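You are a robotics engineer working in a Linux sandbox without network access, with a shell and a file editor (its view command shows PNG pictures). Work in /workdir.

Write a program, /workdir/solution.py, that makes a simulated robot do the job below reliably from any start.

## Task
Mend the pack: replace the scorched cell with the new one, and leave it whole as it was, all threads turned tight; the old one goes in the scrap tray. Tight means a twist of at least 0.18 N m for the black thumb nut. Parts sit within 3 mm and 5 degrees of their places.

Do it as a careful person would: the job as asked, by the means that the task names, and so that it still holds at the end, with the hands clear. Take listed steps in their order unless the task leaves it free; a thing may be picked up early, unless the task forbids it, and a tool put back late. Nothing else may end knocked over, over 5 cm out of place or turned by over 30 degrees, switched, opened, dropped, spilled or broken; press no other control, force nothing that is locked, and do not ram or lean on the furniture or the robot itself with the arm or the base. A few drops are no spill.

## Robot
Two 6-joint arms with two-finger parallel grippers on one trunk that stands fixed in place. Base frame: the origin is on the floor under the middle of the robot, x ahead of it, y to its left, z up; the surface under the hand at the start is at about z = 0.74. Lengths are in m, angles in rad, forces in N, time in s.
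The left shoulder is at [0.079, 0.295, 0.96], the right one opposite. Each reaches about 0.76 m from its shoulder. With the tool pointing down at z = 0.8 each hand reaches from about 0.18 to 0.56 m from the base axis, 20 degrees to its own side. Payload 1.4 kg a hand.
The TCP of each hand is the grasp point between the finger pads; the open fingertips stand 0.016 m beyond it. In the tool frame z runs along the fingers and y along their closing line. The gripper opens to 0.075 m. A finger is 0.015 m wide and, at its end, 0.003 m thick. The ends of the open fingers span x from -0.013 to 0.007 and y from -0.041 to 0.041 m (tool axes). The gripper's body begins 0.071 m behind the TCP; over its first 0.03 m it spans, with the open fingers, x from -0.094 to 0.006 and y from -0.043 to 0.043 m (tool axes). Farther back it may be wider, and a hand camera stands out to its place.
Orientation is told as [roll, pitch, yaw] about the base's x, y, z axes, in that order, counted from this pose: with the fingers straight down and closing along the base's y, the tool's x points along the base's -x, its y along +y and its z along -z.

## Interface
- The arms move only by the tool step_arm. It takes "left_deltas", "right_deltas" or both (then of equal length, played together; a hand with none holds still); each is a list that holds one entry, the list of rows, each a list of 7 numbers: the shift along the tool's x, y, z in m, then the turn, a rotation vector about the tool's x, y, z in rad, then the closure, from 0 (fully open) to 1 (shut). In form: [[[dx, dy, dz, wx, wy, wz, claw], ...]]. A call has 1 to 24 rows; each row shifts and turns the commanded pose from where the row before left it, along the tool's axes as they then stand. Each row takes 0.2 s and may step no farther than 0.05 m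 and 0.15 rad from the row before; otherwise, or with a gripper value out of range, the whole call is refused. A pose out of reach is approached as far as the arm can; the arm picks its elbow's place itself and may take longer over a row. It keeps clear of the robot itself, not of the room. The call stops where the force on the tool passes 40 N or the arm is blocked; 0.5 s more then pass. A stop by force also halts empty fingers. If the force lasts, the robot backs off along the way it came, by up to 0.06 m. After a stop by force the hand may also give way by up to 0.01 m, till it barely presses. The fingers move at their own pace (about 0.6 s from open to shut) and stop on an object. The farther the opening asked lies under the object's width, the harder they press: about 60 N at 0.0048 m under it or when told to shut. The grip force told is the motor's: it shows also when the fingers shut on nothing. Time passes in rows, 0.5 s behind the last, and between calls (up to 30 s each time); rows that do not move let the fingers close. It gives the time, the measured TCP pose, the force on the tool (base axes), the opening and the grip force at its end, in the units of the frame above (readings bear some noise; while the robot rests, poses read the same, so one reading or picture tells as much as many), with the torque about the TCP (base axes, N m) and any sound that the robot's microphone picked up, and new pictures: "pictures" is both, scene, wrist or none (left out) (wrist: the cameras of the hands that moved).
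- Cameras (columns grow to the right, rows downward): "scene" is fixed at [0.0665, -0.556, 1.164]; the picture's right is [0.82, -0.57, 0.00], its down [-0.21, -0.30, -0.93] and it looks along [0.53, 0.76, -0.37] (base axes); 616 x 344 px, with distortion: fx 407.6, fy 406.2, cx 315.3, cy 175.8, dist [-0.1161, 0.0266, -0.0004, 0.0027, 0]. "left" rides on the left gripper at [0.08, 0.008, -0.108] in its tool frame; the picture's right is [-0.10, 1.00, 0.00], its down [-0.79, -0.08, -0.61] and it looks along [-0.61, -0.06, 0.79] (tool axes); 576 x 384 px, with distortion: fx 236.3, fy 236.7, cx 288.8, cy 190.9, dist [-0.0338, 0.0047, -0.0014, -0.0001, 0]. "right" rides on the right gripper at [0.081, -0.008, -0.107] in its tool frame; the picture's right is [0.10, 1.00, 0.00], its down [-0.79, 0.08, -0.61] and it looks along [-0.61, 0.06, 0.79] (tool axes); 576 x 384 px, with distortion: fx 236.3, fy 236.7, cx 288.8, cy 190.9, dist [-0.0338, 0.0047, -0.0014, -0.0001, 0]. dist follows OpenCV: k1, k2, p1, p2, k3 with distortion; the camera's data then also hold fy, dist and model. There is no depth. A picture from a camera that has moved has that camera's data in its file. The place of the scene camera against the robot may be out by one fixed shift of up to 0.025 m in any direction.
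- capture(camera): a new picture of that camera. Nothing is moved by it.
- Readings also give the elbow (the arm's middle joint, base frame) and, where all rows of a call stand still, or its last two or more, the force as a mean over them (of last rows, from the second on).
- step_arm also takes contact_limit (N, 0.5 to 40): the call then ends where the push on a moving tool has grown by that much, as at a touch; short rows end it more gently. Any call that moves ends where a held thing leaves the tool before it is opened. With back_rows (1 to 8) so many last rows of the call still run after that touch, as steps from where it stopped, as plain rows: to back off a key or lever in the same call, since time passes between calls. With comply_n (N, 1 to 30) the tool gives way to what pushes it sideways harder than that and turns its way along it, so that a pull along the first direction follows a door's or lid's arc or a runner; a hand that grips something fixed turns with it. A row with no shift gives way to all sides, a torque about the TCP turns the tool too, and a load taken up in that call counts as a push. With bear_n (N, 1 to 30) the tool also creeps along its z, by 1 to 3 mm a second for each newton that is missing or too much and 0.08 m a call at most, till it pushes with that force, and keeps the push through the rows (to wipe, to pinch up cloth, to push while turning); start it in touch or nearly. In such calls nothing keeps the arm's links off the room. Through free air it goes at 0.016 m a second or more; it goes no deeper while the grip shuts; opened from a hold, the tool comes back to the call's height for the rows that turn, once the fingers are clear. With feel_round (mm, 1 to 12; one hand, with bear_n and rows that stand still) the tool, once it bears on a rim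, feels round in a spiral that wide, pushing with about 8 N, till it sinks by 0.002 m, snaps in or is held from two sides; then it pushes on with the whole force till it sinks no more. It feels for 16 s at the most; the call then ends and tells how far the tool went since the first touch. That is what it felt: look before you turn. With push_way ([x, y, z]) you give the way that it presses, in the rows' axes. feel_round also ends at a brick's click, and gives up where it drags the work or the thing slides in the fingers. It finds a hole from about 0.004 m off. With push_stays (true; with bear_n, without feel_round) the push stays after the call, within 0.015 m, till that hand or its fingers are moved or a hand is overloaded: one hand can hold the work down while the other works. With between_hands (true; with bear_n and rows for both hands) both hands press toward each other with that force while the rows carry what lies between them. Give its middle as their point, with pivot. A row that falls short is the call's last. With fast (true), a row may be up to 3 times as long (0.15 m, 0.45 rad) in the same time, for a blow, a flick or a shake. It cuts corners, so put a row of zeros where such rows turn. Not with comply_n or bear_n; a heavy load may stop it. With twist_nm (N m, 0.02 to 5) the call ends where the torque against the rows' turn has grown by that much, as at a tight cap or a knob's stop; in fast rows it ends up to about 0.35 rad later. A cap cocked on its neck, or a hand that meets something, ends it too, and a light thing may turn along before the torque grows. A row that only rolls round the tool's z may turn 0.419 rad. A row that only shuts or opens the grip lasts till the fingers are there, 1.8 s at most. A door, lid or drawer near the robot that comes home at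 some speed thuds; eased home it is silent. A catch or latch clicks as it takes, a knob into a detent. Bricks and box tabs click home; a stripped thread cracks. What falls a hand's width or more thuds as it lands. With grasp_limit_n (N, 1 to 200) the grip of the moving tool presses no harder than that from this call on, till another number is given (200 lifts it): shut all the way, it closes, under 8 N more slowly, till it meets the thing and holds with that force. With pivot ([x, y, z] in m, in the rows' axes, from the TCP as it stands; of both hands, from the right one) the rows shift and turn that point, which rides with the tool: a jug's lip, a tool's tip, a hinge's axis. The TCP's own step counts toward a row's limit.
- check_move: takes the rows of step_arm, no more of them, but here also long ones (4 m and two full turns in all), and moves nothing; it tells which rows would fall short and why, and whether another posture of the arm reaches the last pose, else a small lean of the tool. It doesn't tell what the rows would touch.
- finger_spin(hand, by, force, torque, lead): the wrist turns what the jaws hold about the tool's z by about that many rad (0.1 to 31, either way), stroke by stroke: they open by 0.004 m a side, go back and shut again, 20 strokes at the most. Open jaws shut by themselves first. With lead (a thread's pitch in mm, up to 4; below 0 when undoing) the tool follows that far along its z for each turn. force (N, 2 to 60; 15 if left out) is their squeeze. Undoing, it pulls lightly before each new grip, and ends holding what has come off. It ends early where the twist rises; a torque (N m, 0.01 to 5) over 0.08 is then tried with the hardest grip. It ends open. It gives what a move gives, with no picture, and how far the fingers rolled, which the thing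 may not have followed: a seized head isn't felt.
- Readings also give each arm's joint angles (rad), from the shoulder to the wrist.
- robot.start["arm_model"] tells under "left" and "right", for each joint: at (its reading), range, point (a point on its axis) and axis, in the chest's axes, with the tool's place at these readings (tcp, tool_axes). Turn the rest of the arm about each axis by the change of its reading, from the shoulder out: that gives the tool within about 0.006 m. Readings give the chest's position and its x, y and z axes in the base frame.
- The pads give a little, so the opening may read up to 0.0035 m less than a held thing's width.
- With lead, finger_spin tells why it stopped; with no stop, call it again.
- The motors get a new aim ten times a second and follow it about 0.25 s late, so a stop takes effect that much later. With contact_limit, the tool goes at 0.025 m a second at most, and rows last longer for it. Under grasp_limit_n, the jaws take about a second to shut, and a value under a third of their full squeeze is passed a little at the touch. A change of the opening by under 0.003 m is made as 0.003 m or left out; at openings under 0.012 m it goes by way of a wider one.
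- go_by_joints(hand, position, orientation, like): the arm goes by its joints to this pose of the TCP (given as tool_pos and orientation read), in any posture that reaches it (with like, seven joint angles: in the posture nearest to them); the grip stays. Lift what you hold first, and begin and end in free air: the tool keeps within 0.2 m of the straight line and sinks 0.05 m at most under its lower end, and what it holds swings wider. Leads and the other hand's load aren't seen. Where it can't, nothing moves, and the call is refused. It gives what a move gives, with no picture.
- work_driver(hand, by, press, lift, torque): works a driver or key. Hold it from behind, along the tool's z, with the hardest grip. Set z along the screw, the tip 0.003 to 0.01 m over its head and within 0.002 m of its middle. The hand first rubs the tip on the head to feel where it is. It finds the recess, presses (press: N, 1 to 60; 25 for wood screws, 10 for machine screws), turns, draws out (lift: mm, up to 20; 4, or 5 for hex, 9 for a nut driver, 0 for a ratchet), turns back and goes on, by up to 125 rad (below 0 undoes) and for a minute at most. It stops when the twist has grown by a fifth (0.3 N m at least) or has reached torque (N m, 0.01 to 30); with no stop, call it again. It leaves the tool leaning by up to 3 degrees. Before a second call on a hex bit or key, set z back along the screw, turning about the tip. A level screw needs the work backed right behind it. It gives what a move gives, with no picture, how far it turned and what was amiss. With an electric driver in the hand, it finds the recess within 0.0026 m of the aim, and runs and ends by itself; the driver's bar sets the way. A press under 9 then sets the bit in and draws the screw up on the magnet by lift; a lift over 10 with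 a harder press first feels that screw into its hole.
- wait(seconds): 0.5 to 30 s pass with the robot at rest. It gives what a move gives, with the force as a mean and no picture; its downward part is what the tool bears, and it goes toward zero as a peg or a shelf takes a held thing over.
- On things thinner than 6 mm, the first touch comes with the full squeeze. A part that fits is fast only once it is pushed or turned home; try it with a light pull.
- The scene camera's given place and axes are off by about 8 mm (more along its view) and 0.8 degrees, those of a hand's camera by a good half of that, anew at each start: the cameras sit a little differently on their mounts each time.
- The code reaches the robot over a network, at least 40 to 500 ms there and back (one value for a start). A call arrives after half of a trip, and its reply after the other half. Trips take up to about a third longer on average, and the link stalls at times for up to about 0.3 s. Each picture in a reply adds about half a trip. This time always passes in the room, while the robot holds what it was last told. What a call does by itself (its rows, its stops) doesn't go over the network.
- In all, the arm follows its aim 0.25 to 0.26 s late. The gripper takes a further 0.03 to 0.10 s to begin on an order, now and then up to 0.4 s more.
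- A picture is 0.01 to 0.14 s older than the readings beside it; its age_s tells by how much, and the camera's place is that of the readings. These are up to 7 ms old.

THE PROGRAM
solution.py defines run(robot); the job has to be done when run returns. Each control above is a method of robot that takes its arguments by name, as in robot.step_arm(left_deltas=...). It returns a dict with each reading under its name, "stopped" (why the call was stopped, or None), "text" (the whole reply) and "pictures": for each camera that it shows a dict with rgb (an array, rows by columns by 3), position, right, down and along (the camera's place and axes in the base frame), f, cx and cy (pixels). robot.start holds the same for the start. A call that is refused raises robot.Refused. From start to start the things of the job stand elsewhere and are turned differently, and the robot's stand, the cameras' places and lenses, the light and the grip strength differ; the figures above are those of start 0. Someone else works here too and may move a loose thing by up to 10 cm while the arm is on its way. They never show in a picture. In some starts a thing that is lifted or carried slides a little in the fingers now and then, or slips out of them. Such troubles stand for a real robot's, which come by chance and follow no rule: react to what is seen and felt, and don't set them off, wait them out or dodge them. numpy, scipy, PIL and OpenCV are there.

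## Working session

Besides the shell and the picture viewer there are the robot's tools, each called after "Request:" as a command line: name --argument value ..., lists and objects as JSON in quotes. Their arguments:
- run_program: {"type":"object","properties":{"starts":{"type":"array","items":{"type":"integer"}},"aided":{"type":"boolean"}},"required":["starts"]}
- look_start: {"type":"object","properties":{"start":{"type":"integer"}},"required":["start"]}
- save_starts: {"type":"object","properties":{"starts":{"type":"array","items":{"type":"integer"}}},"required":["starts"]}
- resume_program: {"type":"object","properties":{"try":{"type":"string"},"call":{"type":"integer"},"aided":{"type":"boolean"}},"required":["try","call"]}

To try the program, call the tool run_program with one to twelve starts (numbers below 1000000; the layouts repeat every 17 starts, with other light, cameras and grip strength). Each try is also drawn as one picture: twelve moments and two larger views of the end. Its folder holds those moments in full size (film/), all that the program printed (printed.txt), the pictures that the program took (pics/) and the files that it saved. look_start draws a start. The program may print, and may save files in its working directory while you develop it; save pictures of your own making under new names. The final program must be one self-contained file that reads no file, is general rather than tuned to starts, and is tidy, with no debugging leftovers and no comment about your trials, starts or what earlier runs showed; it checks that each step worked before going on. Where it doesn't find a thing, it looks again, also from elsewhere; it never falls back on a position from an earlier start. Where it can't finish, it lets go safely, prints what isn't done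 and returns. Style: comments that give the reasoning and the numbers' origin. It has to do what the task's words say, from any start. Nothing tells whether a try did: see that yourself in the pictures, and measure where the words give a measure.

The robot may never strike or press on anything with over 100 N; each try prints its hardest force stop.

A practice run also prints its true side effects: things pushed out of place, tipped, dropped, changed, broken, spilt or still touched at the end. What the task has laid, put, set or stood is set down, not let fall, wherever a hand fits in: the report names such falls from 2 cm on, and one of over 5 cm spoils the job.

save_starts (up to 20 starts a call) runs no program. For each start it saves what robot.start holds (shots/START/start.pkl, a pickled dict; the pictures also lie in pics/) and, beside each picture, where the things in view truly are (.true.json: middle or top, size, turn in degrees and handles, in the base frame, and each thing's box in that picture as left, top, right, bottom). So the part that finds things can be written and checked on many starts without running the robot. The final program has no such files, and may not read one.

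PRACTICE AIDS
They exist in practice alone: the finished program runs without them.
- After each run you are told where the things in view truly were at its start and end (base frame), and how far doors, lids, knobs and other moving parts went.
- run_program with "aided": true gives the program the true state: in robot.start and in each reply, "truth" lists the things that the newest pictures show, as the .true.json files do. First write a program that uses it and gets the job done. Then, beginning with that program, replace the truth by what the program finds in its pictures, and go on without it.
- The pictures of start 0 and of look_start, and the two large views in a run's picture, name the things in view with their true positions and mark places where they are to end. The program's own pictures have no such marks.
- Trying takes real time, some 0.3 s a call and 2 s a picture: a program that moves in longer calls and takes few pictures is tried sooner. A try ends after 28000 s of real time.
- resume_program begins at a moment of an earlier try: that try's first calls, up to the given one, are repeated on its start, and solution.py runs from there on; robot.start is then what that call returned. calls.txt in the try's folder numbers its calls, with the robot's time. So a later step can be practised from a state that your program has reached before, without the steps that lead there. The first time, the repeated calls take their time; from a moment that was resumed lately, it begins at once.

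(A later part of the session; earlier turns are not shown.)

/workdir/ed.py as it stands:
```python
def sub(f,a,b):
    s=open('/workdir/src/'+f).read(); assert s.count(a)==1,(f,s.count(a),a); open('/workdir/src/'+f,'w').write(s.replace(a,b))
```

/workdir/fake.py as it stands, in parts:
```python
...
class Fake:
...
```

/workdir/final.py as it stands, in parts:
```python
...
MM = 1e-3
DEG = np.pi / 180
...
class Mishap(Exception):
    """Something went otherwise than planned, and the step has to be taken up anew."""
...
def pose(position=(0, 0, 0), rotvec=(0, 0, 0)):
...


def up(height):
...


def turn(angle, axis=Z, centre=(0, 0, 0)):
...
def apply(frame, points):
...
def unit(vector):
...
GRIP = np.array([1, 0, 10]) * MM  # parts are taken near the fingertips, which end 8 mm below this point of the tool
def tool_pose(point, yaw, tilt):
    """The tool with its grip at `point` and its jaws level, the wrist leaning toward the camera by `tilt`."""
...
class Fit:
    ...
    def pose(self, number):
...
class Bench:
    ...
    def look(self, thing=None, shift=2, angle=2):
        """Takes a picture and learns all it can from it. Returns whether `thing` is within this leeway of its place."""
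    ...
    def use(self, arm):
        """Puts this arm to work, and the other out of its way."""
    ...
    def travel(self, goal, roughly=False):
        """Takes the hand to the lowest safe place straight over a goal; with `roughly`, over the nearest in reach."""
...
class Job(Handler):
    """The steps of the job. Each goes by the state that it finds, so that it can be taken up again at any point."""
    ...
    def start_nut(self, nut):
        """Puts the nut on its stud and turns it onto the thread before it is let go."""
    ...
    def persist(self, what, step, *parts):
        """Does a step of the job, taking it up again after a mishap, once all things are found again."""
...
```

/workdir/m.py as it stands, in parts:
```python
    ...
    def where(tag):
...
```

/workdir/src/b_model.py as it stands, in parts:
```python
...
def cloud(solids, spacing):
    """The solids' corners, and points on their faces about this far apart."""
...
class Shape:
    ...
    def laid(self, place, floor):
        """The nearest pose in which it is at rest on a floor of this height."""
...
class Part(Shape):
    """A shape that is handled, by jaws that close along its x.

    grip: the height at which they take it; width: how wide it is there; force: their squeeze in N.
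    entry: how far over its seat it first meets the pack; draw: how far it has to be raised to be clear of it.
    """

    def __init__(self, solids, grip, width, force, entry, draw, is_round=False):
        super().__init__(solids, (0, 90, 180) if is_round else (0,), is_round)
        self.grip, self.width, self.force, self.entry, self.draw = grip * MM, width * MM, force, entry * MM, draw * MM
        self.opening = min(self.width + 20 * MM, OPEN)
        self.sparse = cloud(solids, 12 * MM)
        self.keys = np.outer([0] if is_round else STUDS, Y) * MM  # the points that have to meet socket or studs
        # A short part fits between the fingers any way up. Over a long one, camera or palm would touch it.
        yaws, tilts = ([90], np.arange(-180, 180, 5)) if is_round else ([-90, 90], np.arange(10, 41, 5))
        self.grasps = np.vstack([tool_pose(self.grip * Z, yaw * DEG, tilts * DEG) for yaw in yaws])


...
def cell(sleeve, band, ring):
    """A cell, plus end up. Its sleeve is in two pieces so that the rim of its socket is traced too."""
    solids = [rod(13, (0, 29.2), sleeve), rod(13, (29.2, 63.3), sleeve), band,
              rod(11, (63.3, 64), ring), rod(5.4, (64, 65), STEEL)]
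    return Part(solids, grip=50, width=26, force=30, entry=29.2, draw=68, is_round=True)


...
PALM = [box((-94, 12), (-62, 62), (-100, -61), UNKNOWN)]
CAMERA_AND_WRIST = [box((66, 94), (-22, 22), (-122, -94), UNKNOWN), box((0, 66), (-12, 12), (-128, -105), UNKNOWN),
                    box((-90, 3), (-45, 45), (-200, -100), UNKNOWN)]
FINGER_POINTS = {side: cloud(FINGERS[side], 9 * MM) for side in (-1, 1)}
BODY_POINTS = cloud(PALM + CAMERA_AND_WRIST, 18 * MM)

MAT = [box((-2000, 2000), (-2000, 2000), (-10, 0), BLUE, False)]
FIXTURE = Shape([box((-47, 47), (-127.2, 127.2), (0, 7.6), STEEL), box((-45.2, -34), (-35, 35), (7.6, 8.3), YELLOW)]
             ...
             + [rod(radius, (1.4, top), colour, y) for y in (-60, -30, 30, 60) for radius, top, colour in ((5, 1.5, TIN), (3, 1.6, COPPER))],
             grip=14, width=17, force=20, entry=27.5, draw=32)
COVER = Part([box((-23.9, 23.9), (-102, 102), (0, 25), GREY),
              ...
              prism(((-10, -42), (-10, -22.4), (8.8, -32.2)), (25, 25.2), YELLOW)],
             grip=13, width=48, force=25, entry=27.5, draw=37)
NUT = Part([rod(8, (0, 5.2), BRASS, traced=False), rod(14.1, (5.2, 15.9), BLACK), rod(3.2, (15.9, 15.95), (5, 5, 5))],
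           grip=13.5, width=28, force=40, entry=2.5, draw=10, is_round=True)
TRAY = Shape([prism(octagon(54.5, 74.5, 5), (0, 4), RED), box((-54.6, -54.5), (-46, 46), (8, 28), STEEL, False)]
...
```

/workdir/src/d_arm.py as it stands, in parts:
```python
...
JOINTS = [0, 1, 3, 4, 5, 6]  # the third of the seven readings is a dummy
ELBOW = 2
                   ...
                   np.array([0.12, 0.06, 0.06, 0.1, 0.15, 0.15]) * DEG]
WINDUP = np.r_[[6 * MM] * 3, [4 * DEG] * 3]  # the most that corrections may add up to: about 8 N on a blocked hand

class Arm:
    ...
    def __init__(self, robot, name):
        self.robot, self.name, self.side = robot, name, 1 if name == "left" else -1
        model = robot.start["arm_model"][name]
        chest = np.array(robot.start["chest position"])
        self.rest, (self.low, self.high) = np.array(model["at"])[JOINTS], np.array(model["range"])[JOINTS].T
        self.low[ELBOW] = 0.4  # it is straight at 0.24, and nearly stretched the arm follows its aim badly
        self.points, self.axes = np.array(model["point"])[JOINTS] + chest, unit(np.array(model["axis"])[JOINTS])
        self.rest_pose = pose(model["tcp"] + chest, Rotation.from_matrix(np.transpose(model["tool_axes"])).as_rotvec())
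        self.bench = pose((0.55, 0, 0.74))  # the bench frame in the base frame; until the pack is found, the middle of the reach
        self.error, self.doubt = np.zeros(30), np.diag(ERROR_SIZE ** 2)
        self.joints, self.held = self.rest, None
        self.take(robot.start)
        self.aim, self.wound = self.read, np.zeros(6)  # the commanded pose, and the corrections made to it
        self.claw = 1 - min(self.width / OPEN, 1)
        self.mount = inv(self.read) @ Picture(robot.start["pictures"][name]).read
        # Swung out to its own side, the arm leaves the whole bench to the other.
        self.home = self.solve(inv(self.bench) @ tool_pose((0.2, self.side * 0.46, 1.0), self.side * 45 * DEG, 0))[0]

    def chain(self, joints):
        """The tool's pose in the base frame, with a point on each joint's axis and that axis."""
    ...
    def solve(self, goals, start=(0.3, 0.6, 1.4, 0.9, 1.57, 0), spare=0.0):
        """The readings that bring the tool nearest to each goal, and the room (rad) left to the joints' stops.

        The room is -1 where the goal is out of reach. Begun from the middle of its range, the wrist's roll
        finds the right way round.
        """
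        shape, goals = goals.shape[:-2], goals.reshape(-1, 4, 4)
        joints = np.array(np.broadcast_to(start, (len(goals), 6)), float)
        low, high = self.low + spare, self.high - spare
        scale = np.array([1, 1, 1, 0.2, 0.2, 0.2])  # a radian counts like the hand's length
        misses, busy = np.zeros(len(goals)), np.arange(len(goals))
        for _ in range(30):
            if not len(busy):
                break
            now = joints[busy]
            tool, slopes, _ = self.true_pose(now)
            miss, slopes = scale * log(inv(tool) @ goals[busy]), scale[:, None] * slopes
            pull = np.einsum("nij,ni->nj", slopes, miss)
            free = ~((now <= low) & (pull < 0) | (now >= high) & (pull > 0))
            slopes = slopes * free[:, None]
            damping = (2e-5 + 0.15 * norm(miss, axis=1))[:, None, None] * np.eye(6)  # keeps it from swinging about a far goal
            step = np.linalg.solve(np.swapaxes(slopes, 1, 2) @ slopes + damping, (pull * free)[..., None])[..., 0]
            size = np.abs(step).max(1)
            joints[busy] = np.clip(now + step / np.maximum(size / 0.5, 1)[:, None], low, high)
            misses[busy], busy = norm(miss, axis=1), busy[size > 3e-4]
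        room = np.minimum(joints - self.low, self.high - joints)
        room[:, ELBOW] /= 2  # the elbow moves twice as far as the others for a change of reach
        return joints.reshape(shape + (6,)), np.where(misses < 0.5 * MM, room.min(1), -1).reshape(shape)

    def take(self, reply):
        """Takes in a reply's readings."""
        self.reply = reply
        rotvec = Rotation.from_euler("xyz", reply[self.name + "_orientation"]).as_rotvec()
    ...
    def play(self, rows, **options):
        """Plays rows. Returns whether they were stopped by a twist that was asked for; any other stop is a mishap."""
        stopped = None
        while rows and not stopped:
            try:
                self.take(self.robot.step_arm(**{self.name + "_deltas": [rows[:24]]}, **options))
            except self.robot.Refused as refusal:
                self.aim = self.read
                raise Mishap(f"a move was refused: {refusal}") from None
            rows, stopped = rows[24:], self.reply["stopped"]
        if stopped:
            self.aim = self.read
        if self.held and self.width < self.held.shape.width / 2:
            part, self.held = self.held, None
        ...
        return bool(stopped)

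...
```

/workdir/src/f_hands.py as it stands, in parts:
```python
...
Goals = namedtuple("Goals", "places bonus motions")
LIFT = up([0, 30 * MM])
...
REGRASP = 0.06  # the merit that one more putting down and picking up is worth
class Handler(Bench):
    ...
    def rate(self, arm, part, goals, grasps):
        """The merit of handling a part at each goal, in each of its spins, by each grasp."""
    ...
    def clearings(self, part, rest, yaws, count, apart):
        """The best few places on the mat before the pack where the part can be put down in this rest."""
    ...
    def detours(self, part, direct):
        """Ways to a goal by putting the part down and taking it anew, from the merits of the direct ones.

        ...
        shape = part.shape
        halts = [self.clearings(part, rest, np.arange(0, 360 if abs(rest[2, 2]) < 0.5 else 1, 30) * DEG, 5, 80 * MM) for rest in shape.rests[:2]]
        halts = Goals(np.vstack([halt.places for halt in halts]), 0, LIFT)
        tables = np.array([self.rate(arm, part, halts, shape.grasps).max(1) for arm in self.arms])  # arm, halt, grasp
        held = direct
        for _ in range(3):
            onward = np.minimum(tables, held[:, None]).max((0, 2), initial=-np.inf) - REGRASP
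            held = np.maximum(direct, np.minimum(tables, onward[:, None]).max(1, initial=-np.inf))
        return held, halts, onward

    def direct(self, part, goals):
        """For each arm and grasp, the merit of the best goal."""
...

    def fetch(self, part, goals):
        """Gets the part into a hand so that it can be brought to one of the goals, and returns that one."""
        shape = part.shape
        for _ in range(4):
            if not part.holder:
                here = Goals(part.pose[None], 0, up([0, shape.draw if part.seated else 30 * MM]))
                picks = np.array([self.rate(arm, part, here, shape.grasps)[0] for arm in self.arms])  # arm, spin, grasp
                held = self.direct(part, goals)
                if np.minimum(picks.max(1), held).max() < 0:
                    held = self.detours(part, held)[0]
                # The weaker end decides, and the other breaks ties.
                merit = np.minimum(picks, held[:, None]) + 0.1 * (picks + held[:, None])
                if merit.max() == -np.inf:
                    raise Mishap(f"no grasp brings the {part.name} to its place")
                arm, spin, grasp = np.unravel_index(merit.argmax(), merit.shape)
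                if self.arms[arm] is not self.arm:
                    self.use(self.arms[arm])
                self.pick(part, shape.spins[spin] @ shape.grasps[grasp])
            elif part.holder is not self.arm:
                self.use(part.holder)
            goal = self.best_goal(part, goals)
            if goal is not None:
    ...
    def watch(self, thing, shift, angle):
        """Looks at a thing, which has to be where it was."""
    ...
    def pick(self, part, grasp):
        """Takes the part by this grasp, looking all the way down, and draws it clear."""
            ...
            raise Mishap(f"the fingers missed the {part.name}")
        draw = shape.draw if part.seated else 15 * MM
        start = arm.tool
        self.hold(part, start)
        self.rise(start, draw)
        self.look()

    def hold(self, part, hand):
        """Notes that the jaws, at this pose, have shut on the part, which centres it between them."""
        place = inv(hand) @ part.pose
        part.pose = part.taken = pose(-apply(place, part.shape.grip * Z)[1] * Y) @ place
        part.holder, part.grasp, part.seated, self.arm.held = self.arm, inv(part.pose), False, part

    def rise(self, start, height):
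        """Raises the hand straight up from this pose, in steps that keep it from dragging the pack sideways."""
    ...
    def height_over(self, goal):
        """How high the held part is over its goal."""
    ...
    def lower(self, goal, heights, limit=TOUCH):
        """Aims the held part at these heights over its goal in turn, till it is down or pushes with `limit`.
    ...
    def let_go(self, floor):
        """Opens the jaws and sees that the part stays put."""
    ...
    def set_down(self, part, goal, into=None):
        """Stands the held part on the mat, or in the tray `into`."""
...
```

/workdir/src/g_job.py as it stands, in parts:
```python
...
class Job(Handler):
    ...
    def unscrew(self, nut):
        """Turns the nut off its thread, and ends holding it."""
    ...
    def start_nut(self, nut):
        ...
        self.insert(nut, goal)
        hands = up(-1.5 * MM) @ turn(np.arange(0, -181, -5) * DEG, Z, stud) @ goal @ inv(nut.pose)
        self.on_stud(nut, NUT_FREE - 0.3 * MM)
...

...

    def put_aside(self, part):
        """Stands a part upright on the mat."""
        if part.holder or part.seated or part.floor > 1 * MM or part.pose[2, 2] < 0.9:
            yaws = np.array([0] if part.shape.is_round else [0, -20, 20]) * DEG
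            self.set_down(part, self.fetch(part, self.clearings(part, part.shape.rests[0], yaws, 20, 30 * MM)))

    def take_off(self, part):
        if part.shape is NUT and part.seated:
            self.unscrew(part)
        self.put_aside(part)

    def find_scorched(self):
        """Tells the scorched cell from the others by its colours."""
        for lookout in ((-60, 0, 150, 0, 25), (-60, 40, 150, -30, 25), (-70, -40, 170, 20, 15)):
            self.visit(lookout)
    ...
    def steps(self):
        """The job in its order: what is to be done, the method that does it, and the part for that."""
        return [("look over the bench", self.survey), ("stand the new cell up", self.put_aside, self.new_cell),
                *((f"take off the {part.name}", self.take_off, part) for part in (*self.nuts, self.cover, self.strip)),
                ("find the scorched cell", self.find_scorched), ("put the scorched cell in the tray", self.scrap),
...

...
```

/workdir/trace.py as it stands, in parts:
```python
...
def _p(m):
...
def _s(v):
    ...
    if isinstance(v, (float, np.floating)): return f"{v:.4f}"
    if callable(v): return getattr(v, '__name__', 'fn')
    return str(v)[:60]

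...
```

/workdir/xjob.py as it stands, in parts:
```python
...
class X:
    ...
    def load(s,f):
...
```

```bash
cd /workdir; cat > e1.py <<'E'
from ed import sub
sub('d_arm.py', """        self.rest, (self.low, self.high) = np.array(model["at"])[JOINTS], np.array(model["range"])[JOINTS].T
""", """        self.rest = np.array(model["at"])[JOINTS]
        # A sagging joint meets its stop when it reads 0.1 rad less, and the other joints then throw the hand aside.
        self.low, self.high = np.array(model["range"])[JOINTS].T + [[0.1], [-0.1]]
""")
sub('d_arm.py', """        room[:, ELBOW] /= 2  # the elbow moves twice as far as the others for a change of reach
        return joints.reshape(shape + (6,)), np.where(misses < 0.5 * MM, room.min(1), -1).reshape(shape)
""", """        room[:, ELBOW] /= 2  # the elbow moves twice as far as the others for a change of reach
        # The robot keeps the hand off its own stand. That counts like a joint's stop, on a lever of 0.2 m.
        clear = (apply(self.chain(joints)[0], HAND_CORNERS)[..., ::2] - STAND).max(-1).min(-1)
        room = np.minimum(room.min(1), clear / 0.2)
        return joints.reshape(shape + (6,)), np.where(misses < 0.5 * MM, room, -1).reshape(shape)
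""")
sub('d_arm.py', """WINDUP =""", """STAND = (0.175, 0.87)  # its front and top in the base frame, as check_move tells them
WINDUP =""")
sub('b_model.py', """BODY_POINTS = cloud(PALM + CAMERA_AND_WRIST, 18 * MM)
""", """BODY_POINTS = cloud(PALM + CAMERA_AND_WRIST, 18 * MM)
HAND_CORNERS = np.vstack([solid.corners for solid in PALM + CAMERA_AND_WRIST] + [GRIP + (0, y * MM, 0) for y in (-41, 41)])
""")
sub('d_arm.py', """            rows, stopped = rows[24:], self.reply["stopped"]
""", """            if "out of reach" in self.reply["text"]:
                self.aim = self.read
                raise Mishap(f"the {self.name} arm fell short")
            rows, stopped = rows[24:], self.reply["stopped"]
""")
# parts: several grips, and the leans at which they may be let go
sub('b_model.py', """    grip: the height at which they take it; width: how wide it is there; force: their squeeze in N.
    entry: how far over its seat it first meets the pack; draw: how far it has to be raised to be clear of it.
    \"\"\"

    def __init__(self, solids, grip, width, force, entry, draw, is_round=False):
        super().__init__(solids, (0, 90, 180) if is_round else (0,), is_round)
        self.grip, self.width, self.force, self.entry, self.draw = grip * MM, width * MM, force, entry * MM, draw * MM
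""", """    grips: the heights at which they take it, the usual one first; width: how wide it is there; force: their squeeze in N.
    entry: how far over its seat it first meets the pack; draw: how far it has to be raised to be clear of it.
    halts: the angles from upright at which it may be let go on the mat, to settle in the nearest rest.
    \"\"\"

    def __init__(self, solids, grips, width, force, entry, draw, halts=(0,), is_round=False):
        super().__init__(solids, (0, 90, 180) if is_round else (0,), is_round)
        self.grip, self.width, self.force, self.entry, self.draw = grips[0] * MM, width * MM, force, entry * MM, draw * MM
        leaning = turn(np.array(halts) * DEG, X) @ pose(-self.middle)
        self.halts = up(-apply(leaning, self.points)[..., 2].min(1)) @ leaning
""")
sub('b_model.py', """        self.grasps = np.vstack([tool_pose(self.grip * Z, yaw * DEG, tilts * DEG) for yaw in yaws])
""", """        self.grasps = np.vstack([tool_pose(grip * MM * Z, yaw * DEG, tilts * DEG) for grip in grips for yaw in yaws])
        self.unusual = np.abs(apply(self.grasps, GRIP)[:, 2] - self.grip) > 1 * MM
""")
sub('b_model.py', "grip=50, width=26, force=30, entry=29.2, draw=68, is_round=True", "grips=(50, 30), width=26, force=30, entry=29.2, draw=68, halts=(0, 90), is_round=True")
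sub('b_model.py', "grip=14, width=17", "grips=(13.5,), width=17")
sub('b_model.py', "grip=13, width=48", "grips=(13,), width=48")
sub('b_model.py', "grip=13.5, width=28, force=40, entry=2.5, draw=10, is_round=True", "grips=(13.5, 4.5), width=28, force=40, entry=2.5, draw=10, halts=(0, 20, 105), is_round=True")
sub('f_hands.py', """        halts = [self.clearings(part, rest, np.arange(0, 360 if abs(rest[2, 2]) < 0.5 else 1, 30) * DEG, 5, 80 * MM) for rest in shape.rests[:2]]
        halts = Goals(np.vstack([halt.places for halt in halts]), 0, LIFT)
        tables = np.array([self.rate(arm, part, halts, shape.grasps).max(1) for arm in self.arms])  # arm, halt, grasp
        held = direct
        for _ in range(3):
            onward = np.minimum(tables, held[:, None]).max((0, 2), initial=-np.inf) - REGRASP
            held = np.maximum(direct, np.minimum(tables, onward[:, None]).max(1, initial=-np.inf))
        return held, halts, onward
""", """        halts = [self.clearings(part, halt, np.arange(0, 360 if halt[2, 2] < 0.99 else 1, 30) * DEG, 5, 80 * MM) for halt in shape.halts]
        halts = Goals(np.vstack([halt.places for halt in halts]), 0, LIFT)
        settled = halts._replace(places=np.reshape([shape.laid(place, 0) for place in halts.places], (-1, 4, 4)))
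        puts, picks = (np.array([self.rate(arm, part, goals, shape.grasps).max(1) for arm in self.arms])  # arm, halt, grasp
                       for goals in (halts, settled))
        held = direct
        for _ in range(3):
            onward = np.minimum(picks, held[:, None]).max((0, 2), initial=-np.inf) - REGRASP
            held = np.maximum(direct, np.minimum(puts, onward[:, None]).max(1, initial=-np.inf))
        return held, halts, onward
""")
sub('f_hands.py', """    def fetch(self, part, goals):
        \"\"\"Gets the part into a hand so that it can be brought to one of the goals, and returns that one.\"\"\"
        shape = part.shape
        for _ in range(4):
            if not part.holder:
                here = Goals(part.pose[None], 0, up([0, shape.draw if part.seated else 30 * MM]))
                picks = np.array([self.rate(arm, part, here, shape.grasps)[0] for arm in self.arms])  # arm, spin, grasp
                held = self.direct(part, goals)
                if np.minimum(picks.max(1), held).max() < 0:
                    held = self.detours(part, held)[0]
                # The weaker end decides, and the other breaks ties.
                merit = np.minimum(picks, held[:, None]) + 0.1 * (picks + held[:, None])
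                if merit.max() == -np.inf:
                    raise Mishap(f"no grasp brings the {part.name} to its place")
                arm, spin, grasp = np.unravel_index(merit.argmax(), merit.shape)
                if self.arms[arm] is not self.arm:
                    self.use(self.arms[arm])
                self.pick(part, shape.spins[spin] @ shape.grasps[grasp])
            elif part.holder is not self.arm:
                self.use(part.holder)
""", """    def choose_grasp(self, part, goals):
        \"\"\"The arm, and the tool's pose on the part, by which it is best brought to one of the goals.\"\"\"
        shape = part.shape
        # A lying cell may be taken askew, since the closing jaws turn it square to them.
        skews = np.arange(-30, 31, 10) * DEG if shape.width * 2 < shape.size and abs(part.pose[2, 2]) < 0.5 else np.zeros(1)
        places = turn(skews, Z, apply(part.pose, shape.grip * Z)) @ part.pose
        here = Goals(places, -0.5 * np.abs(skews), up([0, shape.draw if part.seated else 30 * MM]))
        picks = np.array([self.rate(arm, part, here, shape.grasps) for arm in self.arms])  # arm, skew, spin, grasp
        picks[:, skews != 0] -= np.where(shape.unusual, np.inf, 0)
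        held = self.direct(part, goals)
        if np.minimum(picks.max((1, 2)), held).max() < 0:
            held = self.detours(part, held)[0]
        # The weaker end decides, and the other breaks ties.
        held = held[:, None, None]
        merit = np.minimum(picks, held) + 0.1 * (picks + held) - 0.1 * shape.unusual
        if merit.max() == -np.inf:
            self.travel(tool_pose(part.middle, 0, 25 * DEG), roughly=True)
            self.watch(part, 3, 3)
            raise Mishap(f"no grasp brings the {part.name} to its place")
        arm, skew, spin, grasp = np.unravel_index(merit.argmax(), merit.shape)
        return self.arms[arm], inv(part.pose) @ places[skew] @ shape.spins[spin] @ shape.grasps[grasp]

    def fetch(self, part, goals):
        \"\"\"Gets the part into a hand so that it can be brought to one of the goals, and returns that one.\"\"\"
        for _ in range(4):
            arm, grasp = (part.holder, None) if part.holder else self.choose_grasp(part, goals)
            if arm is not self.arm:
                self.use(arm)
            if not part.holder:
                self.pick(part, grasp)
""")
sub('f_hands.py', """        draw = shape.draw if part.seated else 15 * MM
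        start = arm.tool
        self.hold(part, start)
        self.rise(start, draw)
        self.look()

    def hold(self, part, hand):
        \"\"\"Notes that the jaws, at this pose, have shut on the part, which centres it between them.\"\"\"
        place = inv(hand) @ part.pose
        part.pose = part.taken = pose(-apply(place, part.shape.grip * Z)[1] * Y) @ place
""", """        start, seated = arm.tool, part.seated
        self.hold(part, start)
        self.rise(start, shape.draw if seated else 15 * MM)
        self.look()
        # A part that has slid toward the fingertips may fall on the way, so it is put back and taken anew.
        origin = start @ inv(part.grasp)
        if norm(apply(part.pose @ part.grasp, GRIP) - GRIP) > 4 * MM:
            self.lower(origin, np.arange(self.height_over(origin) - 2 * MM, -10 * MM, -2 * MM))
            if self.height_over(origin) < 3 * MM:
                self.let_go(part.floor)
                part.seated = seated
                raise Mishap(f"the {part.name} slid in the fingers")
            self.rise(arm.tool, 10 * MM)

    def hold(self, part, hand):
        \"\"\"Notes that the jaws, at this pose, have shut on the part, which centres it and sets it square between them.\"\"\"
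        place = inv(hand) @ part.pose
        middle = apply(place, apply(inv(place), GRIP) * Z)
        square = turn(np.arcsin(place[1, 2]), unit(np.cross(Y, place[:3, 2])), middle)
        part.pose = part.taken = pose(-middle * Y) @ square @ place
""")
sub('g_job.py', """("look over the bench", self.survey), ("stand the new cell up", self.put_aside, self.new_cell),
""", """("look over the bench", self.survey),
""")
sub('g_job.py', """    def put_aside(self, part):
        \"\"\"Stands a part upright on the mat.\"\"\"
        if part.holder or part.seated or part.floor > 1 * MM or part.pose[2, 2] < 0.9:
            yaws = np.array([0] if part.shape.is_round else [0, -20, 20]) * DEG
            self.set_down(part, self.fetch(part, self.clearings(part, part.shape.rests[0], yaws, 20, 30 * MM)))

    def take_off(self, part):
        if part.shape is NUT and part.seated:
            self.unscrew(part)
        self.put_aside(part)
""", """    def take_off(self, part):
        \"\"\"Takes a part off the pack and stands it upright on the mat.\"\"\"
        if part.shape is NUT and part.seated:
            self.unscrew(part)
        if part.holder or part.seated or part.floor > 1 * MM or part.pose[2, 2] < 0.9:
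            yaws = np.array([0] if part.shape.is_round else [0, -20, 20]) * DEG
            self.set_down(part, self.fetch(part, self.clearings(part, part.shape.rests[0], yaws, 20, 30 * MM)))
""")
sub('g_job.py', "np.arange(0, -181, -5) * DEG", "np.arange(0, -121, -5) * DEG")
E
python3 e1.py; sed -i 's/(Handler, .fetch detours/(Handler, '"'"'fetch choose_grasp detours/' trace.py; sed -i "s/    if callable(v): return/    if isinstance(v, tuple): return '(' + ', '.join(map(_s, v)) + ')'\n    if callable(v): return/" trace.py; sh mk.sh; cat fake.py
```

```text
"""Kinematic stand-in for the robot, with pictures ray-cast from the program's own shapes."""
import pickle, json, sys, os, time, numpy as np
src = open('/workdir/final.py').read() + open('/workdir/trace.py').read()
exec(compile(src, '/workdir/solution.py', 'exec'))
def truth(start):
    out = {}
    for c in ('scene', 'left', 'right'):
        for t in json.load(open(f'/workdir/shots/{start}/pics/000_{c}.true.json'))['things']:
            out.setdefault(t['name'], t)
    return out
NEW = {0:(.076,.211),1:(-.04,.166),2:(.089,.087),3:(.059,.187),4:(-.095,.208),5:(.095,.09),6:(-.022,.173),7:(-.118,.002),8:(-.094,.313),9:(.077,.164),10:(.091,-.05),11:(.077,.2),12:(.087,.176),13:(-.059,.2),14:(-.114,.054),15:(-.134,.127),16:(-.069,.153)}
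class Fake:
    class Refused(Exception): pass
    def __init__(self, start, seed=0, leaflet=None, slip=0.0, mover=0.0):
        self.rng = np.random.default_rng(seed); self.slip, self.mover = slip, mover
        self.start = pickle.load(open(f'/workdir/shots/{start}/start.pkl', 'rb'))
        for p in self.start['pictures'].values(): p['dist'] = np.zeros(5)
        t = truth(start); b = t['five-cell pack base']
        self.bench = pose(b['centre'][:2] + [0.74], np.radians(b['yaw'] + 90) * Z)
        w = self.w = Bench(self)
        w.cells[1].shape = SCORCHED_CELL; w.cells[1].name = 'old'
        w.tray.pose = pose((0, -0.27, 0)); w.scenery[1].pose = pose((0, 0.24, 0))
        w.scenery[0].pose = leaflet if leaflet is not None else pose((0.17, 0, 0))
        c = pose(NEW[start % 17] + (0,))
        if start % 17 in (5, 16):
            c = c @ turn(np.radians({5: 91, 16: 41}[start % 17])) @ up(0.013) @ turn(np.pi / 2, X) @ up(-0.0325)
        w.new_cell.pose = c
        for a in w.arms:
            a.bench = self.bench
            a.error = self.rng.standard_normal(30) * ERROR_SIZE * 0.6; a.error[FRAME] = 0; a.error[PLAY] = 0
            a.truemount = a.mount @ exp(self.rng.standard_normal(6) * np.r_[[0.002] * 3, [0.003] * 3])
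        for n in w.nuts: n.thread = True
        self.clock, self.torque, self.events = 0.0, 0.0, []
    def ik(self, a, goal, q):
        for _ in range(12):
            tool, p, ax = a.chain(q)
            J = a.jacobian(tool, p, ax); e = log(inv(tool) @ goal)
            if np.abs(e).max() < 1e-6: break
            q = np.clip(q + np.linalg.solve(J.T @ J + 1e-6 * np.eye(6), J.T @ e), a.low - np.eye(6)[2] * .3, a.high)
        return q
    def support(self, t, place):
        """least height of the lowest point"""
        pts = apply(place, t.shape.sparse); low = pts[:, 2].min(); mid = apply(place, t.shape.middle)
        if abs(mid[0]) < 0.03 and abs(mid[1]) < 0.11 and place[2, 2] > 0.9:
            seat = t.seat if t.seat is not None else self.w.cells[1].seat
            if t.shape is NUT: seat = pose((0, np.sign(mid[1]) * 0.087, NUT_FREE))
            off = norm((apply(place, t.shape.keys) - apply(seat, t.shape.keys))[:, :2], axis=1).max()
            s = seat[2, 3] + (t.shape.entry if off > 1.5 * MM and low > seat[2, 3] + t.shape.entry - 1.5 * MM and not getattr(t, 'inside', False) else 0)
            t.inside = s == seat[2, 3] and low < s + t.shape.entry - 0.5 * MM
            return s - low, seat
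        q = apply(inv(self.w.tray.pose), mid)
        return (0.004 if abs(q[0]) < .05 and abs(q[1]) < .07 else 0) - low, None
    def release(self, a, t):
        gap, seat = self.support(t, t.pose)
        if gap < -0.004: self.events.append(f'{t.name} fell {-gap * 1000:.0f}')
        if seat is not None and t.inside or t.shape is NUT and seat is not None and gap > -0.001:
            t.pose = seat if t.shape is not NUT else pose(seat[:3, 3]); t.thread = t.shape is NUT
        elif seat is not None:
            t.pose = t.shape.laid(pose((-0.07, 0, 0)) @ t.pose, 0)
        else:
            t.pose = t.shape.laid(t.pose, apply(t.pose, t.shape.sparse)[:, 2].min() + gap)
        a.held = None
    def step_arm(self, left_deltas=None, right_deltas=None, pictures=None, twist_nm=None, grasp_limit_n=None, **k):
        a = self.w.arms[0 if left_deltas else 1]
        rows = np.array((left_deltas or right_deltas)[0]); stopped = None
        assert len(rows) <= 24 and norm(rows[:, :3], axis=1).max() <= 0.05 and norm(rows[:, 3:6], axis=1).max() <= 0.15, rows
        self.clock += 0.2 * len(rows) + 0.75
        relief = Relief([t for t in self.w.things if t is not a.held])
        for row in rows:
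            before = a.tool
            a.aim = a.aim @ exp(row[:6])
            a.joints = self.ik(a, a.aim, a.joints)
            want = (1 - row[6]) * OPEN
            t = a.held
            if t is not None and want > t.shape.width:
                if not getattr(t, 'thread', False): self.release(a, t)
                a.held = t = None
            if t is None:
                near = sorted([t for t in self.w.things if isinstance(t.shape, Part) and norm(apply(t.pose, t.shape.grip * Z) - apply(a.tool, GRIP)) < 0.008], key=lambda t: -t.shape.width)
                if near and want < near[0].shape.width <= a.width + 1e-6:
                    t = a.held = near[0]; a.width = t.shape.width
                    rel = inv(a.tool) @ t.pose
                    t.rel = pose(-apply(rel, t.shape.grip * Z)[1] * Y) @ rel; t.inside = t.pose[2, 3] > 0.01; t.over = 0
                else: a.width = want
            self.torque = 0
            if t is not None and getattr(t, 'thread', False):
                t.over += log(a.tool @ inv(before))[5]
                h = t.pose[2, 3] + t.over / TURN * PITCH
                t.pose[2, 3] = max(h, NUT_SEAT); t.over = min(h - NUT_SEAT, 0) / PITCH * TURN
                self.torque = min(-t.over * 0.6, 0.56); t.tight = self.torque
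                if twist_nm and self.torque > twist_nm: stopped = 'twist'; break
                if h > NUT_FREE: t.thread = False; t.inside = True
            elif t is not None:
                gap = self.support(t, a.tool @ t.rel)[0]
                if gap > 0: a.joints = self.ik(a, up(gap) @ a.aim, a.joints)
                t.pose = a.tool @ t.rel
                if gap < -0.03 and self.rng.random() < self.slip:
                    if self.rng.random() < 0.5:
                        t.rel = pose((self.rng.normal() * 0.002, 0, 0.002)) @ turn(self.rng.normal() * 0.08, Y, GRIP) @ t.rel; self.events.append(f'{t.name} slid')
                    else:
                        self.events.append(f'{t.name} slipped'); self.release(a, t); a.width = 0
                        if t.shape.is_round and t.shape is not NUT: t.pose = t.shape.laid(pose(t.pose[:3, 3]) @ turn(self.rng.random() * 6) @ turn(1.5, X), 0)
                        stopped = 'the held thing left the tool'; break
            if a.held is None and abs(row[:3]).max() > 0.02 and self.rng.random() < self.mover:
                loose = [t for t in self.w.things if isinstance(t.shape, Part) and t.pose[2, 3] < 0.02 and abs(t.pose[0, 3]) > 0.03 and apply(a.tool, GRIP)[2] > 0.09]
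                if loose:
                    t = loose[self.rng.integers(len(loose))]
                    new = pose(np.r_[self.rng.uniform(-0.07, 0.07, 2), 0]) @ t.pose
                    if Relief([o for o in self.w.things if o is not t]).gap(new[None], t.shape.sparse, 0.015)[0] > -0.001:
                        t.pose = new; self.events.append(f'{t.name} moved')
            others = Relief([t for t in self.w.things if t is not a.held]) if False else relief
            g = min(others.gap(a.tool[None], BODY_POINTS, 0.001)[0], 1)
            if g < 0: self.events.append(f'body hit {g * 1000:.0f} at {_hand(a.tool)}')
        if stopped: a.aim = a.chain(a.joints)[0]
        r = dict(stopped=stopped, text='', clock=self.clock, pictures={})
        for b in self.w.arms:
            read = b.chain(b.joints)[0]; n = b.name
            r.update({n + '_tool_pos': read[:3, 3], n + '_orientation': Rotation.from_matrix((read @ DOWN)[:3, :3]).as_euler('xyz'), n + '_grip_width': b.width,
                      n + '_joint angles': np.insert(b.joints, 2, 0).round(3), n + '_force': [0., 0., 0.], n + '_torque': [0, 0, round(self.torque, 2)]})
        if pictures: r['pictures'][a.name] = self.render(a)
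        return r
    def render(self, a):
        d = dict(self.start['pictures'][a.name])
        u, v = np.meshgrid(np.arange(576), np.arange(384))
        rays = np.stack([(u - d['cx']) / d['f'], (v - d['cy']) / d['fy'], np.ones(u.shape)], -1).reshape(-1, 3)
        frame = inv(a.truemount)
        bodies = [Body(t.shape.solids, t.pose, False, None) for t in self.w.things] + [Body(MAT, pose(), False, None)]
        bodies += [Body(FINGERS[s], frame @ pose(s * a.width / 2 * Y), True, None) for s in (-1, 1)] + [Body(PALM, frame, True, None)]
        rgb = first_hits(in_camera(bodies, inv(a.tool @ a.truemount)), rays)[1].reshape(384, 576, 3)
        rgb[rgb < 0] = 50
        rgb = cv2.GaussianBlur((rgb / 128) ** 1.9, (0, 0), 0.8) ** (1 / 1.9) * 128 + self.rng.normal(0, 2, rgb.shape)
        cam = a.chain(a.joints)[0] @ a.mount
        d.update(rgb=np.clip(rgb, 0, 255).astype(np.uint8), position=cam[:3, 3], right=cam[:3, 0], down=cam[:3, 1], along=cam[:3, 2])
        return d
if __name__ == '__main__':
    start = int(sys.argv[1]); opts = eval('dict(' + ' '.join(sys.argv[2:]) + ')')
    leaflets = pickle.load(open('/workdir/leaflets.pkl', 'rb')) if os.path.exists('/workdir/leaflets.pkl') else {}
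    os.makedirs(f'/workdir/fk/{start}', exist_ok=True); os.chdir(f'/workdir/fk/{start}')
    f = Fake(start, leaflet=leaflets.get(start % 17), **opts); t0 = time.time()
    run(f)
    print('start', start, 'clock', round(f.clock), 'real', round(time.time() - t0), 'pictures', _T['n'], f.events[:12])
    print([(t.name, _p(t.pose), round(getattr(t, 'tight', 0), 2)) for t in f.w.things if t.shape is NUT or t.name in ('old', 'new cell', 'cover', 'contact strip')])
```

```bash
cd /workdir; export OMP_NUM_THREADS=1 OPENBLAS_NUM_THREADS=1; python3 - <<'E'
s=open('fake.py').read()
s=s.replace("norm(apply(t.pose, t.shape.grip * Z) - apply(a.tool, GRIP)) < 0.008]", "norm((q := apply(inv(t.pose) @ a.tool, GRIP))[:2]) < 0.008 and 0 < q[2] < t.shape.grip + 0.008]")
s=s.replace("t.rel = pose(-apply(rel, t.shape.grip * Z)[1] * Y) @ rel;", "m = apply(rel, apply(inv(rel), GRIP) * Z); t.rel = pose(-m * Y) @ turn(np.arcsin(rel[1, 2]), unit(np.cross(Y, rel[:3, 2])), m) @ rel;")
s=s.replace("if t.shape.is_round and t.shape is not NUT: t.pose = t.shape.laid(pose(t.pose[:3, 3]) @ turn(self.rng.random() * 6) @ turn(1.5, X), 0)",
 "if t.shape.is_round: t.pose = t.shape.laid(pose(t.pose[:3, 3]) @ turn(self.rng.random() * 6) @ turn(self.rng.choice([1.5, 3.1]) if t.shape is NUT else 1.5, X), 0)")
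s=s.replace("a.low - np.eye(6)[2] * .3, a.high)", "a.low - np.eye(6)[2] * .3 - 0.05, a.high + 0.05)")
open('fake.py','w').write(s)
E
cat > t26.py <<'E'
"""scenario: nut upside down at a place"""
from fake import *
from fake import _p,_T
start=int(sys.argv[1]); x,y,lean=map(float,sys.argv[2:5])
leaflets = pickle.load(open('/workdir/leaflets.pkl', 'rb'))
os.makedirs(f'/workdir/fk/s', exist_ok=True); os.chdir(f'/workdir/fk/s')
f=Fake(start,leaflet=leaflets.get(start%17)); job=Job(f); job.persist('survey',job.survey)
for n in (job.nuts[0],f.w.nuts[0]):
    n.pose=NUT.laid(pose((x*MM,y*MM,0))@turn(0.7)@turn(lean*DEG,X),0); n.seated=False; n.floor=0; n.thread=False
job.nuts[0].missing=True
t=time.time()
job.persist('nut',lambda n: n.seated or job.start_nut(n),job.nuts[0]); print(f.events,_p(f.w.nuts[0].pose),time.time()-t)
E
python3 t26.py 14 23 178 180; grep -h 'choose_grasp\|-> (\|set_down(\|insert(\|!!' fk/s/note.txt | sed 's/  */ /g' | cut -c1-140; python3 -c "
import pickle;print(sorted(pickle.load(open('/workdir/leaflets.pkl','rb'))))"
```

```text
While trying to nut: the left nut isn't where it was.
While trying to nut: the left nut doesn't show on its stud.
[] [0.0 87.0 101.8 | 0.0 0.0 0.0] 73.66886401176453
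 0.0 c0 choose_grasp(left nut, Goals(1))
 0.0 c0 -> (array(2, 144), Goals(125), array(125,)) cpu 18.4
 0.0 c0 -> (left, [-4.9 -2.8 -3.8 | -51.7 -13.9 -142.1]) cpu 18.9
 0.0 c0 -> (array(2, 144), Goals(125), array(125,)) cpu 18.0
 0.0 c0 set_down(left nut, [-140.0 237.7 17.7 | 60.2 104.3 -80.0])
 0.0 c0 choose_grasp(left nut, Goals(1))
 0.0 c0 -> (array(2, 144), Goals(125), array(125,)) cpu 17.3
 0.0 c0 -> (left, [-8.7 -5.0 14.3 | -120.7 -32.3 -101.3]) cpu 17.8
 0.0 c0 !! pick: Mishap the left nut isn't where it was
 0.0 c0 !! fetch: Mishap the left nut isn't where it was
 0.0 c0 !! start_nut: Mishap the left nut isn't where it was
 0.0 c0 choose_grasp(left nut, Goals(1))
 0.0 c0 -> (left, <-0.0 0.0 4.5 yaw -90 tilt 60 roll -0>)
 0.0 c0 insert(left nut, [0.0 87.0 101.8 | 0.0 0.0 135.0])
 0.0 c0 !! nut_height: Mishap the left nut doesn't show on its stud
 0.0 c0 !! start_nut: Mishap the left nut doesn't show on its stud
[0, 2, 4, 5, 7, 8, 10, 11, 14, 16]
```

```bash
cd /workdir; awk '/set_down\(/{f=1} f' fk/s/note.txt | grep -v ' \. \|best_goal\|lower\|-> False' | sed 's/  */ /g; s/0.0 c0//' | cut -c1-170 | head -60
```

```text
  set_down(left nut, [-140.0 237.7 17.7 | 60.2 104.3 -80.0])
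  fit 29/29 29/29 138/138 33/33 view [-0.1 -0.3 -0.2] [-0. -0.1 0. ]
  look#20 left <-140.4 233.7 93.4 yaw 90 tilt -35 roll 0> HELD [-140.3 238.1 94.5 | 60.1 104.3 -80.1] slid [-0.0 0.1 -0.0 | -0.1 -0.1 0.0]
  fit 5/5 29/29 147/148 0/0 view [-0. -0.1 -0. ] [-0. -0. 0.]
  look#21 left <-140.1 233.3 46.6 yaw 90 tilt -35 roll 0> HELD [-140.0 237.8 47.7 | 60.2 104.3 -80.0] slid [-0.0 0.1 -0.0 | -0.1 -0.1 0.0]
  -> True
  let_go(0.0000)
  fit 0/0 29/46 61/61 0/0 view [ 0. -0. -0.] [ 0. -0. 0.]
  look#22 left <-140.2 233.3 6.1 yaw 90 tilt -35 roll 0> left nut True [-140.0 240.5 17.1 | 59.3 103.1 -80.8]
  choose_grasp(left nut, Goals(1))
  detours(left nut, array(2, 144))
  -> (array(2, 144), Goals(125), array(125,)) cpu 17.3
  -> (left, [-8.7 -5.0 14.3 | -120.7 -32.3 -101.3]) cpu 17.8
  pick(left nut, [-8.7 -5.0 14.3 | -120.7 -32.3 -101.3])
  fit 0/0 38/54 0/0 0/0 view [ 0. -0.1 -0.3] [ 0.1 -0. 0. ]
  fit 0/0 0/0 0/0 view [0. 0. 0.] [0. 0. 0.]
  look#23 left <-140.1 227.2 85.0 yaw 90 tilt 24 roll -0> left nut False [-140.0 240.5 17.1 | 59.3 103.1 -80.8]
  !! pick: Mishap the left nut isn't where it was
  !! fetch: Mishap the left nut isn't where it was
  !! start_nut: Mishap the left nut isn't where it was
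  recover(left nut)
  find(left nut)
  fit 0/0 0/0 0/0 view [0. 0. 0.] [0. 0. 0.]
  look#24 left <-140.1 227.2 85.0 yaw 90 tilt 24 roll -0>
  spot left nut 0.58 [-139.8 238.4 14.2 | 90.4 -0.3 -0.3] cpu 0.6
  -> None cpu 2.2
  -> None cpu 2.2
  start_nut(left nut)
  fetch(left nut, Goals(1))
  choose_grasp(left nut, Goals(1))
  -> (left, <-0.0 0.0 4.5 yaw -90 tilt 60 roll -0>)
  pick(left nut, <-0.0 0.0 4.5 yaw -90 tilt 60 roll -0>)
  fit 0/0 28/28 12/12 2/2 view [-0.2 -0.6 -0.4] [ 0. 0.1 -0.1]
  look#25 left <-140.0 233.2 85.0 yaw -90 tilt -30 roll -0> left nut True [-139.8 238.4 14.1 | 89.9 -0.3 -0.3]
  fit 0/0 35/35 35/35 0/0 view [ 0. -0.1 -0.1] [ 0. 0. -0.]
  look#26 left <-139.9 233.9 42.0 yaw -90 tilt -30 roll -0> left nut True [-139.8 238.5 14.1 | 90.0 -0.2 -0.2]
  fit 0/0 41/41 21/21 0/0 view [ 0. -0. 0.] [-0. 0. -0.]
  look#27 left <-139.8 234.0 14.1 yaw -90 tilt -30 roll 0> left nut True [-139.7 238.5 14.1 | 90.0 -0.3 -0.3]
  fit 0/0 20/20 52/52 0/0 view [ 0. -0. -0.] [ 0. 0. -0.]
  look#28 left <-139.9 234.0 29.1 yaw -90 tilt -30 roll -0> HELD [-139.9 238.5 29.1 | 89.9 -0.2 -0.2] slid [-0.0 -0.0 0.0 | -0.1 -0.1 -0.0]
  -> [0.0 87.0 101.8 | 0.0 0.0 135.0]
  -> [0.0 87.0 101.8 | 0.0 0.0 135.0] cpu 2.1
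  insert(left nut, [0.0 87.0 101.8 | 0.0 0.0 135.0])
  fit 337/373 0/0 42/42 94/105 view [-0. -0.1 0. ] [-0. -0. 0.]
  fit 337/373 0/0 42/42 94/105 view [-0. -0.1 0. ] [-0. -0. 0.]
  fit 337/373 0/0 42/42 94/105 view [-0. -0.1 0. ] [-0. -0. 0.]
  look#29 left <-45.0 87.3 116.3 yaw 45 tilt 60 roll -0> HELD [-45.0 87.3 111.9 | -0.0 0.0 135.1] slid [-0.0 -0.0 0.0 | -0.1 -0.1 -0.0]
  fit 94/95 0/0 0/0 151/151 view [-0. 0. 0.1] [-0. 0. -0.]
  fit 94/95 0/0 0/0 151/151 view [-0. 0. 0.1] [-0. 0. -0.]
  fit 94/95 0/0 0/0 151/151 view [-0. 0. 0.1] [-0. 0. -0.]
  look#30 left <-0.1 86.8 124.1 yaw 45 tilt 60 roll -0> HELD [-0.1 86.8 119.6 | 0.0 0.0 135.0] slid [-0.0 -0.0 0.0 | -0.1 -0.1 -0.0]
  fit 161/171 0/0 3/3 180/182 view [-0. 0.1 -0. ] [-0. -0. -0.]
  fit 161/171 0/0 3/3 180/182 view [-0. 0.1 -0. ] [-0. -0. -0.]
  fit 161/171 0/0 3/3 180/182 view [-0. 0.1 -0. ] [-0. -0. -0.]
  look#31 left <-0.1 86.9 115.7 yaw 45 tilt 60 roll -0> HELD [-0.0 87.0 111.2 | 0.0 0.0 135.0] slid [-0.0 -0.0 0.0 | -0.1 -0.1 -0.0]
  -> True
  fit 282/309 0/0 25/25 137/143 view [-0. 0. 0.] [ 0. 0. -0.]
  fit 282/309 0/0 25/25 137/143 view [-0. 0. 0.] [ 0. 0. -0.]
  fit 282/309 0/0 25/25 137/143 view [-0. 0. 0.] [ 0. 0. -0.]
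  look#32 left <-0.0 86.9 106.4 yaw 45 tilt 60 roll -0> HELD [0.1 87.0 101.9 | 0.0 -0.0 135.0] slid [-0.0 -0.0 0.0 | -0.1 -0.1 -0.0]
```

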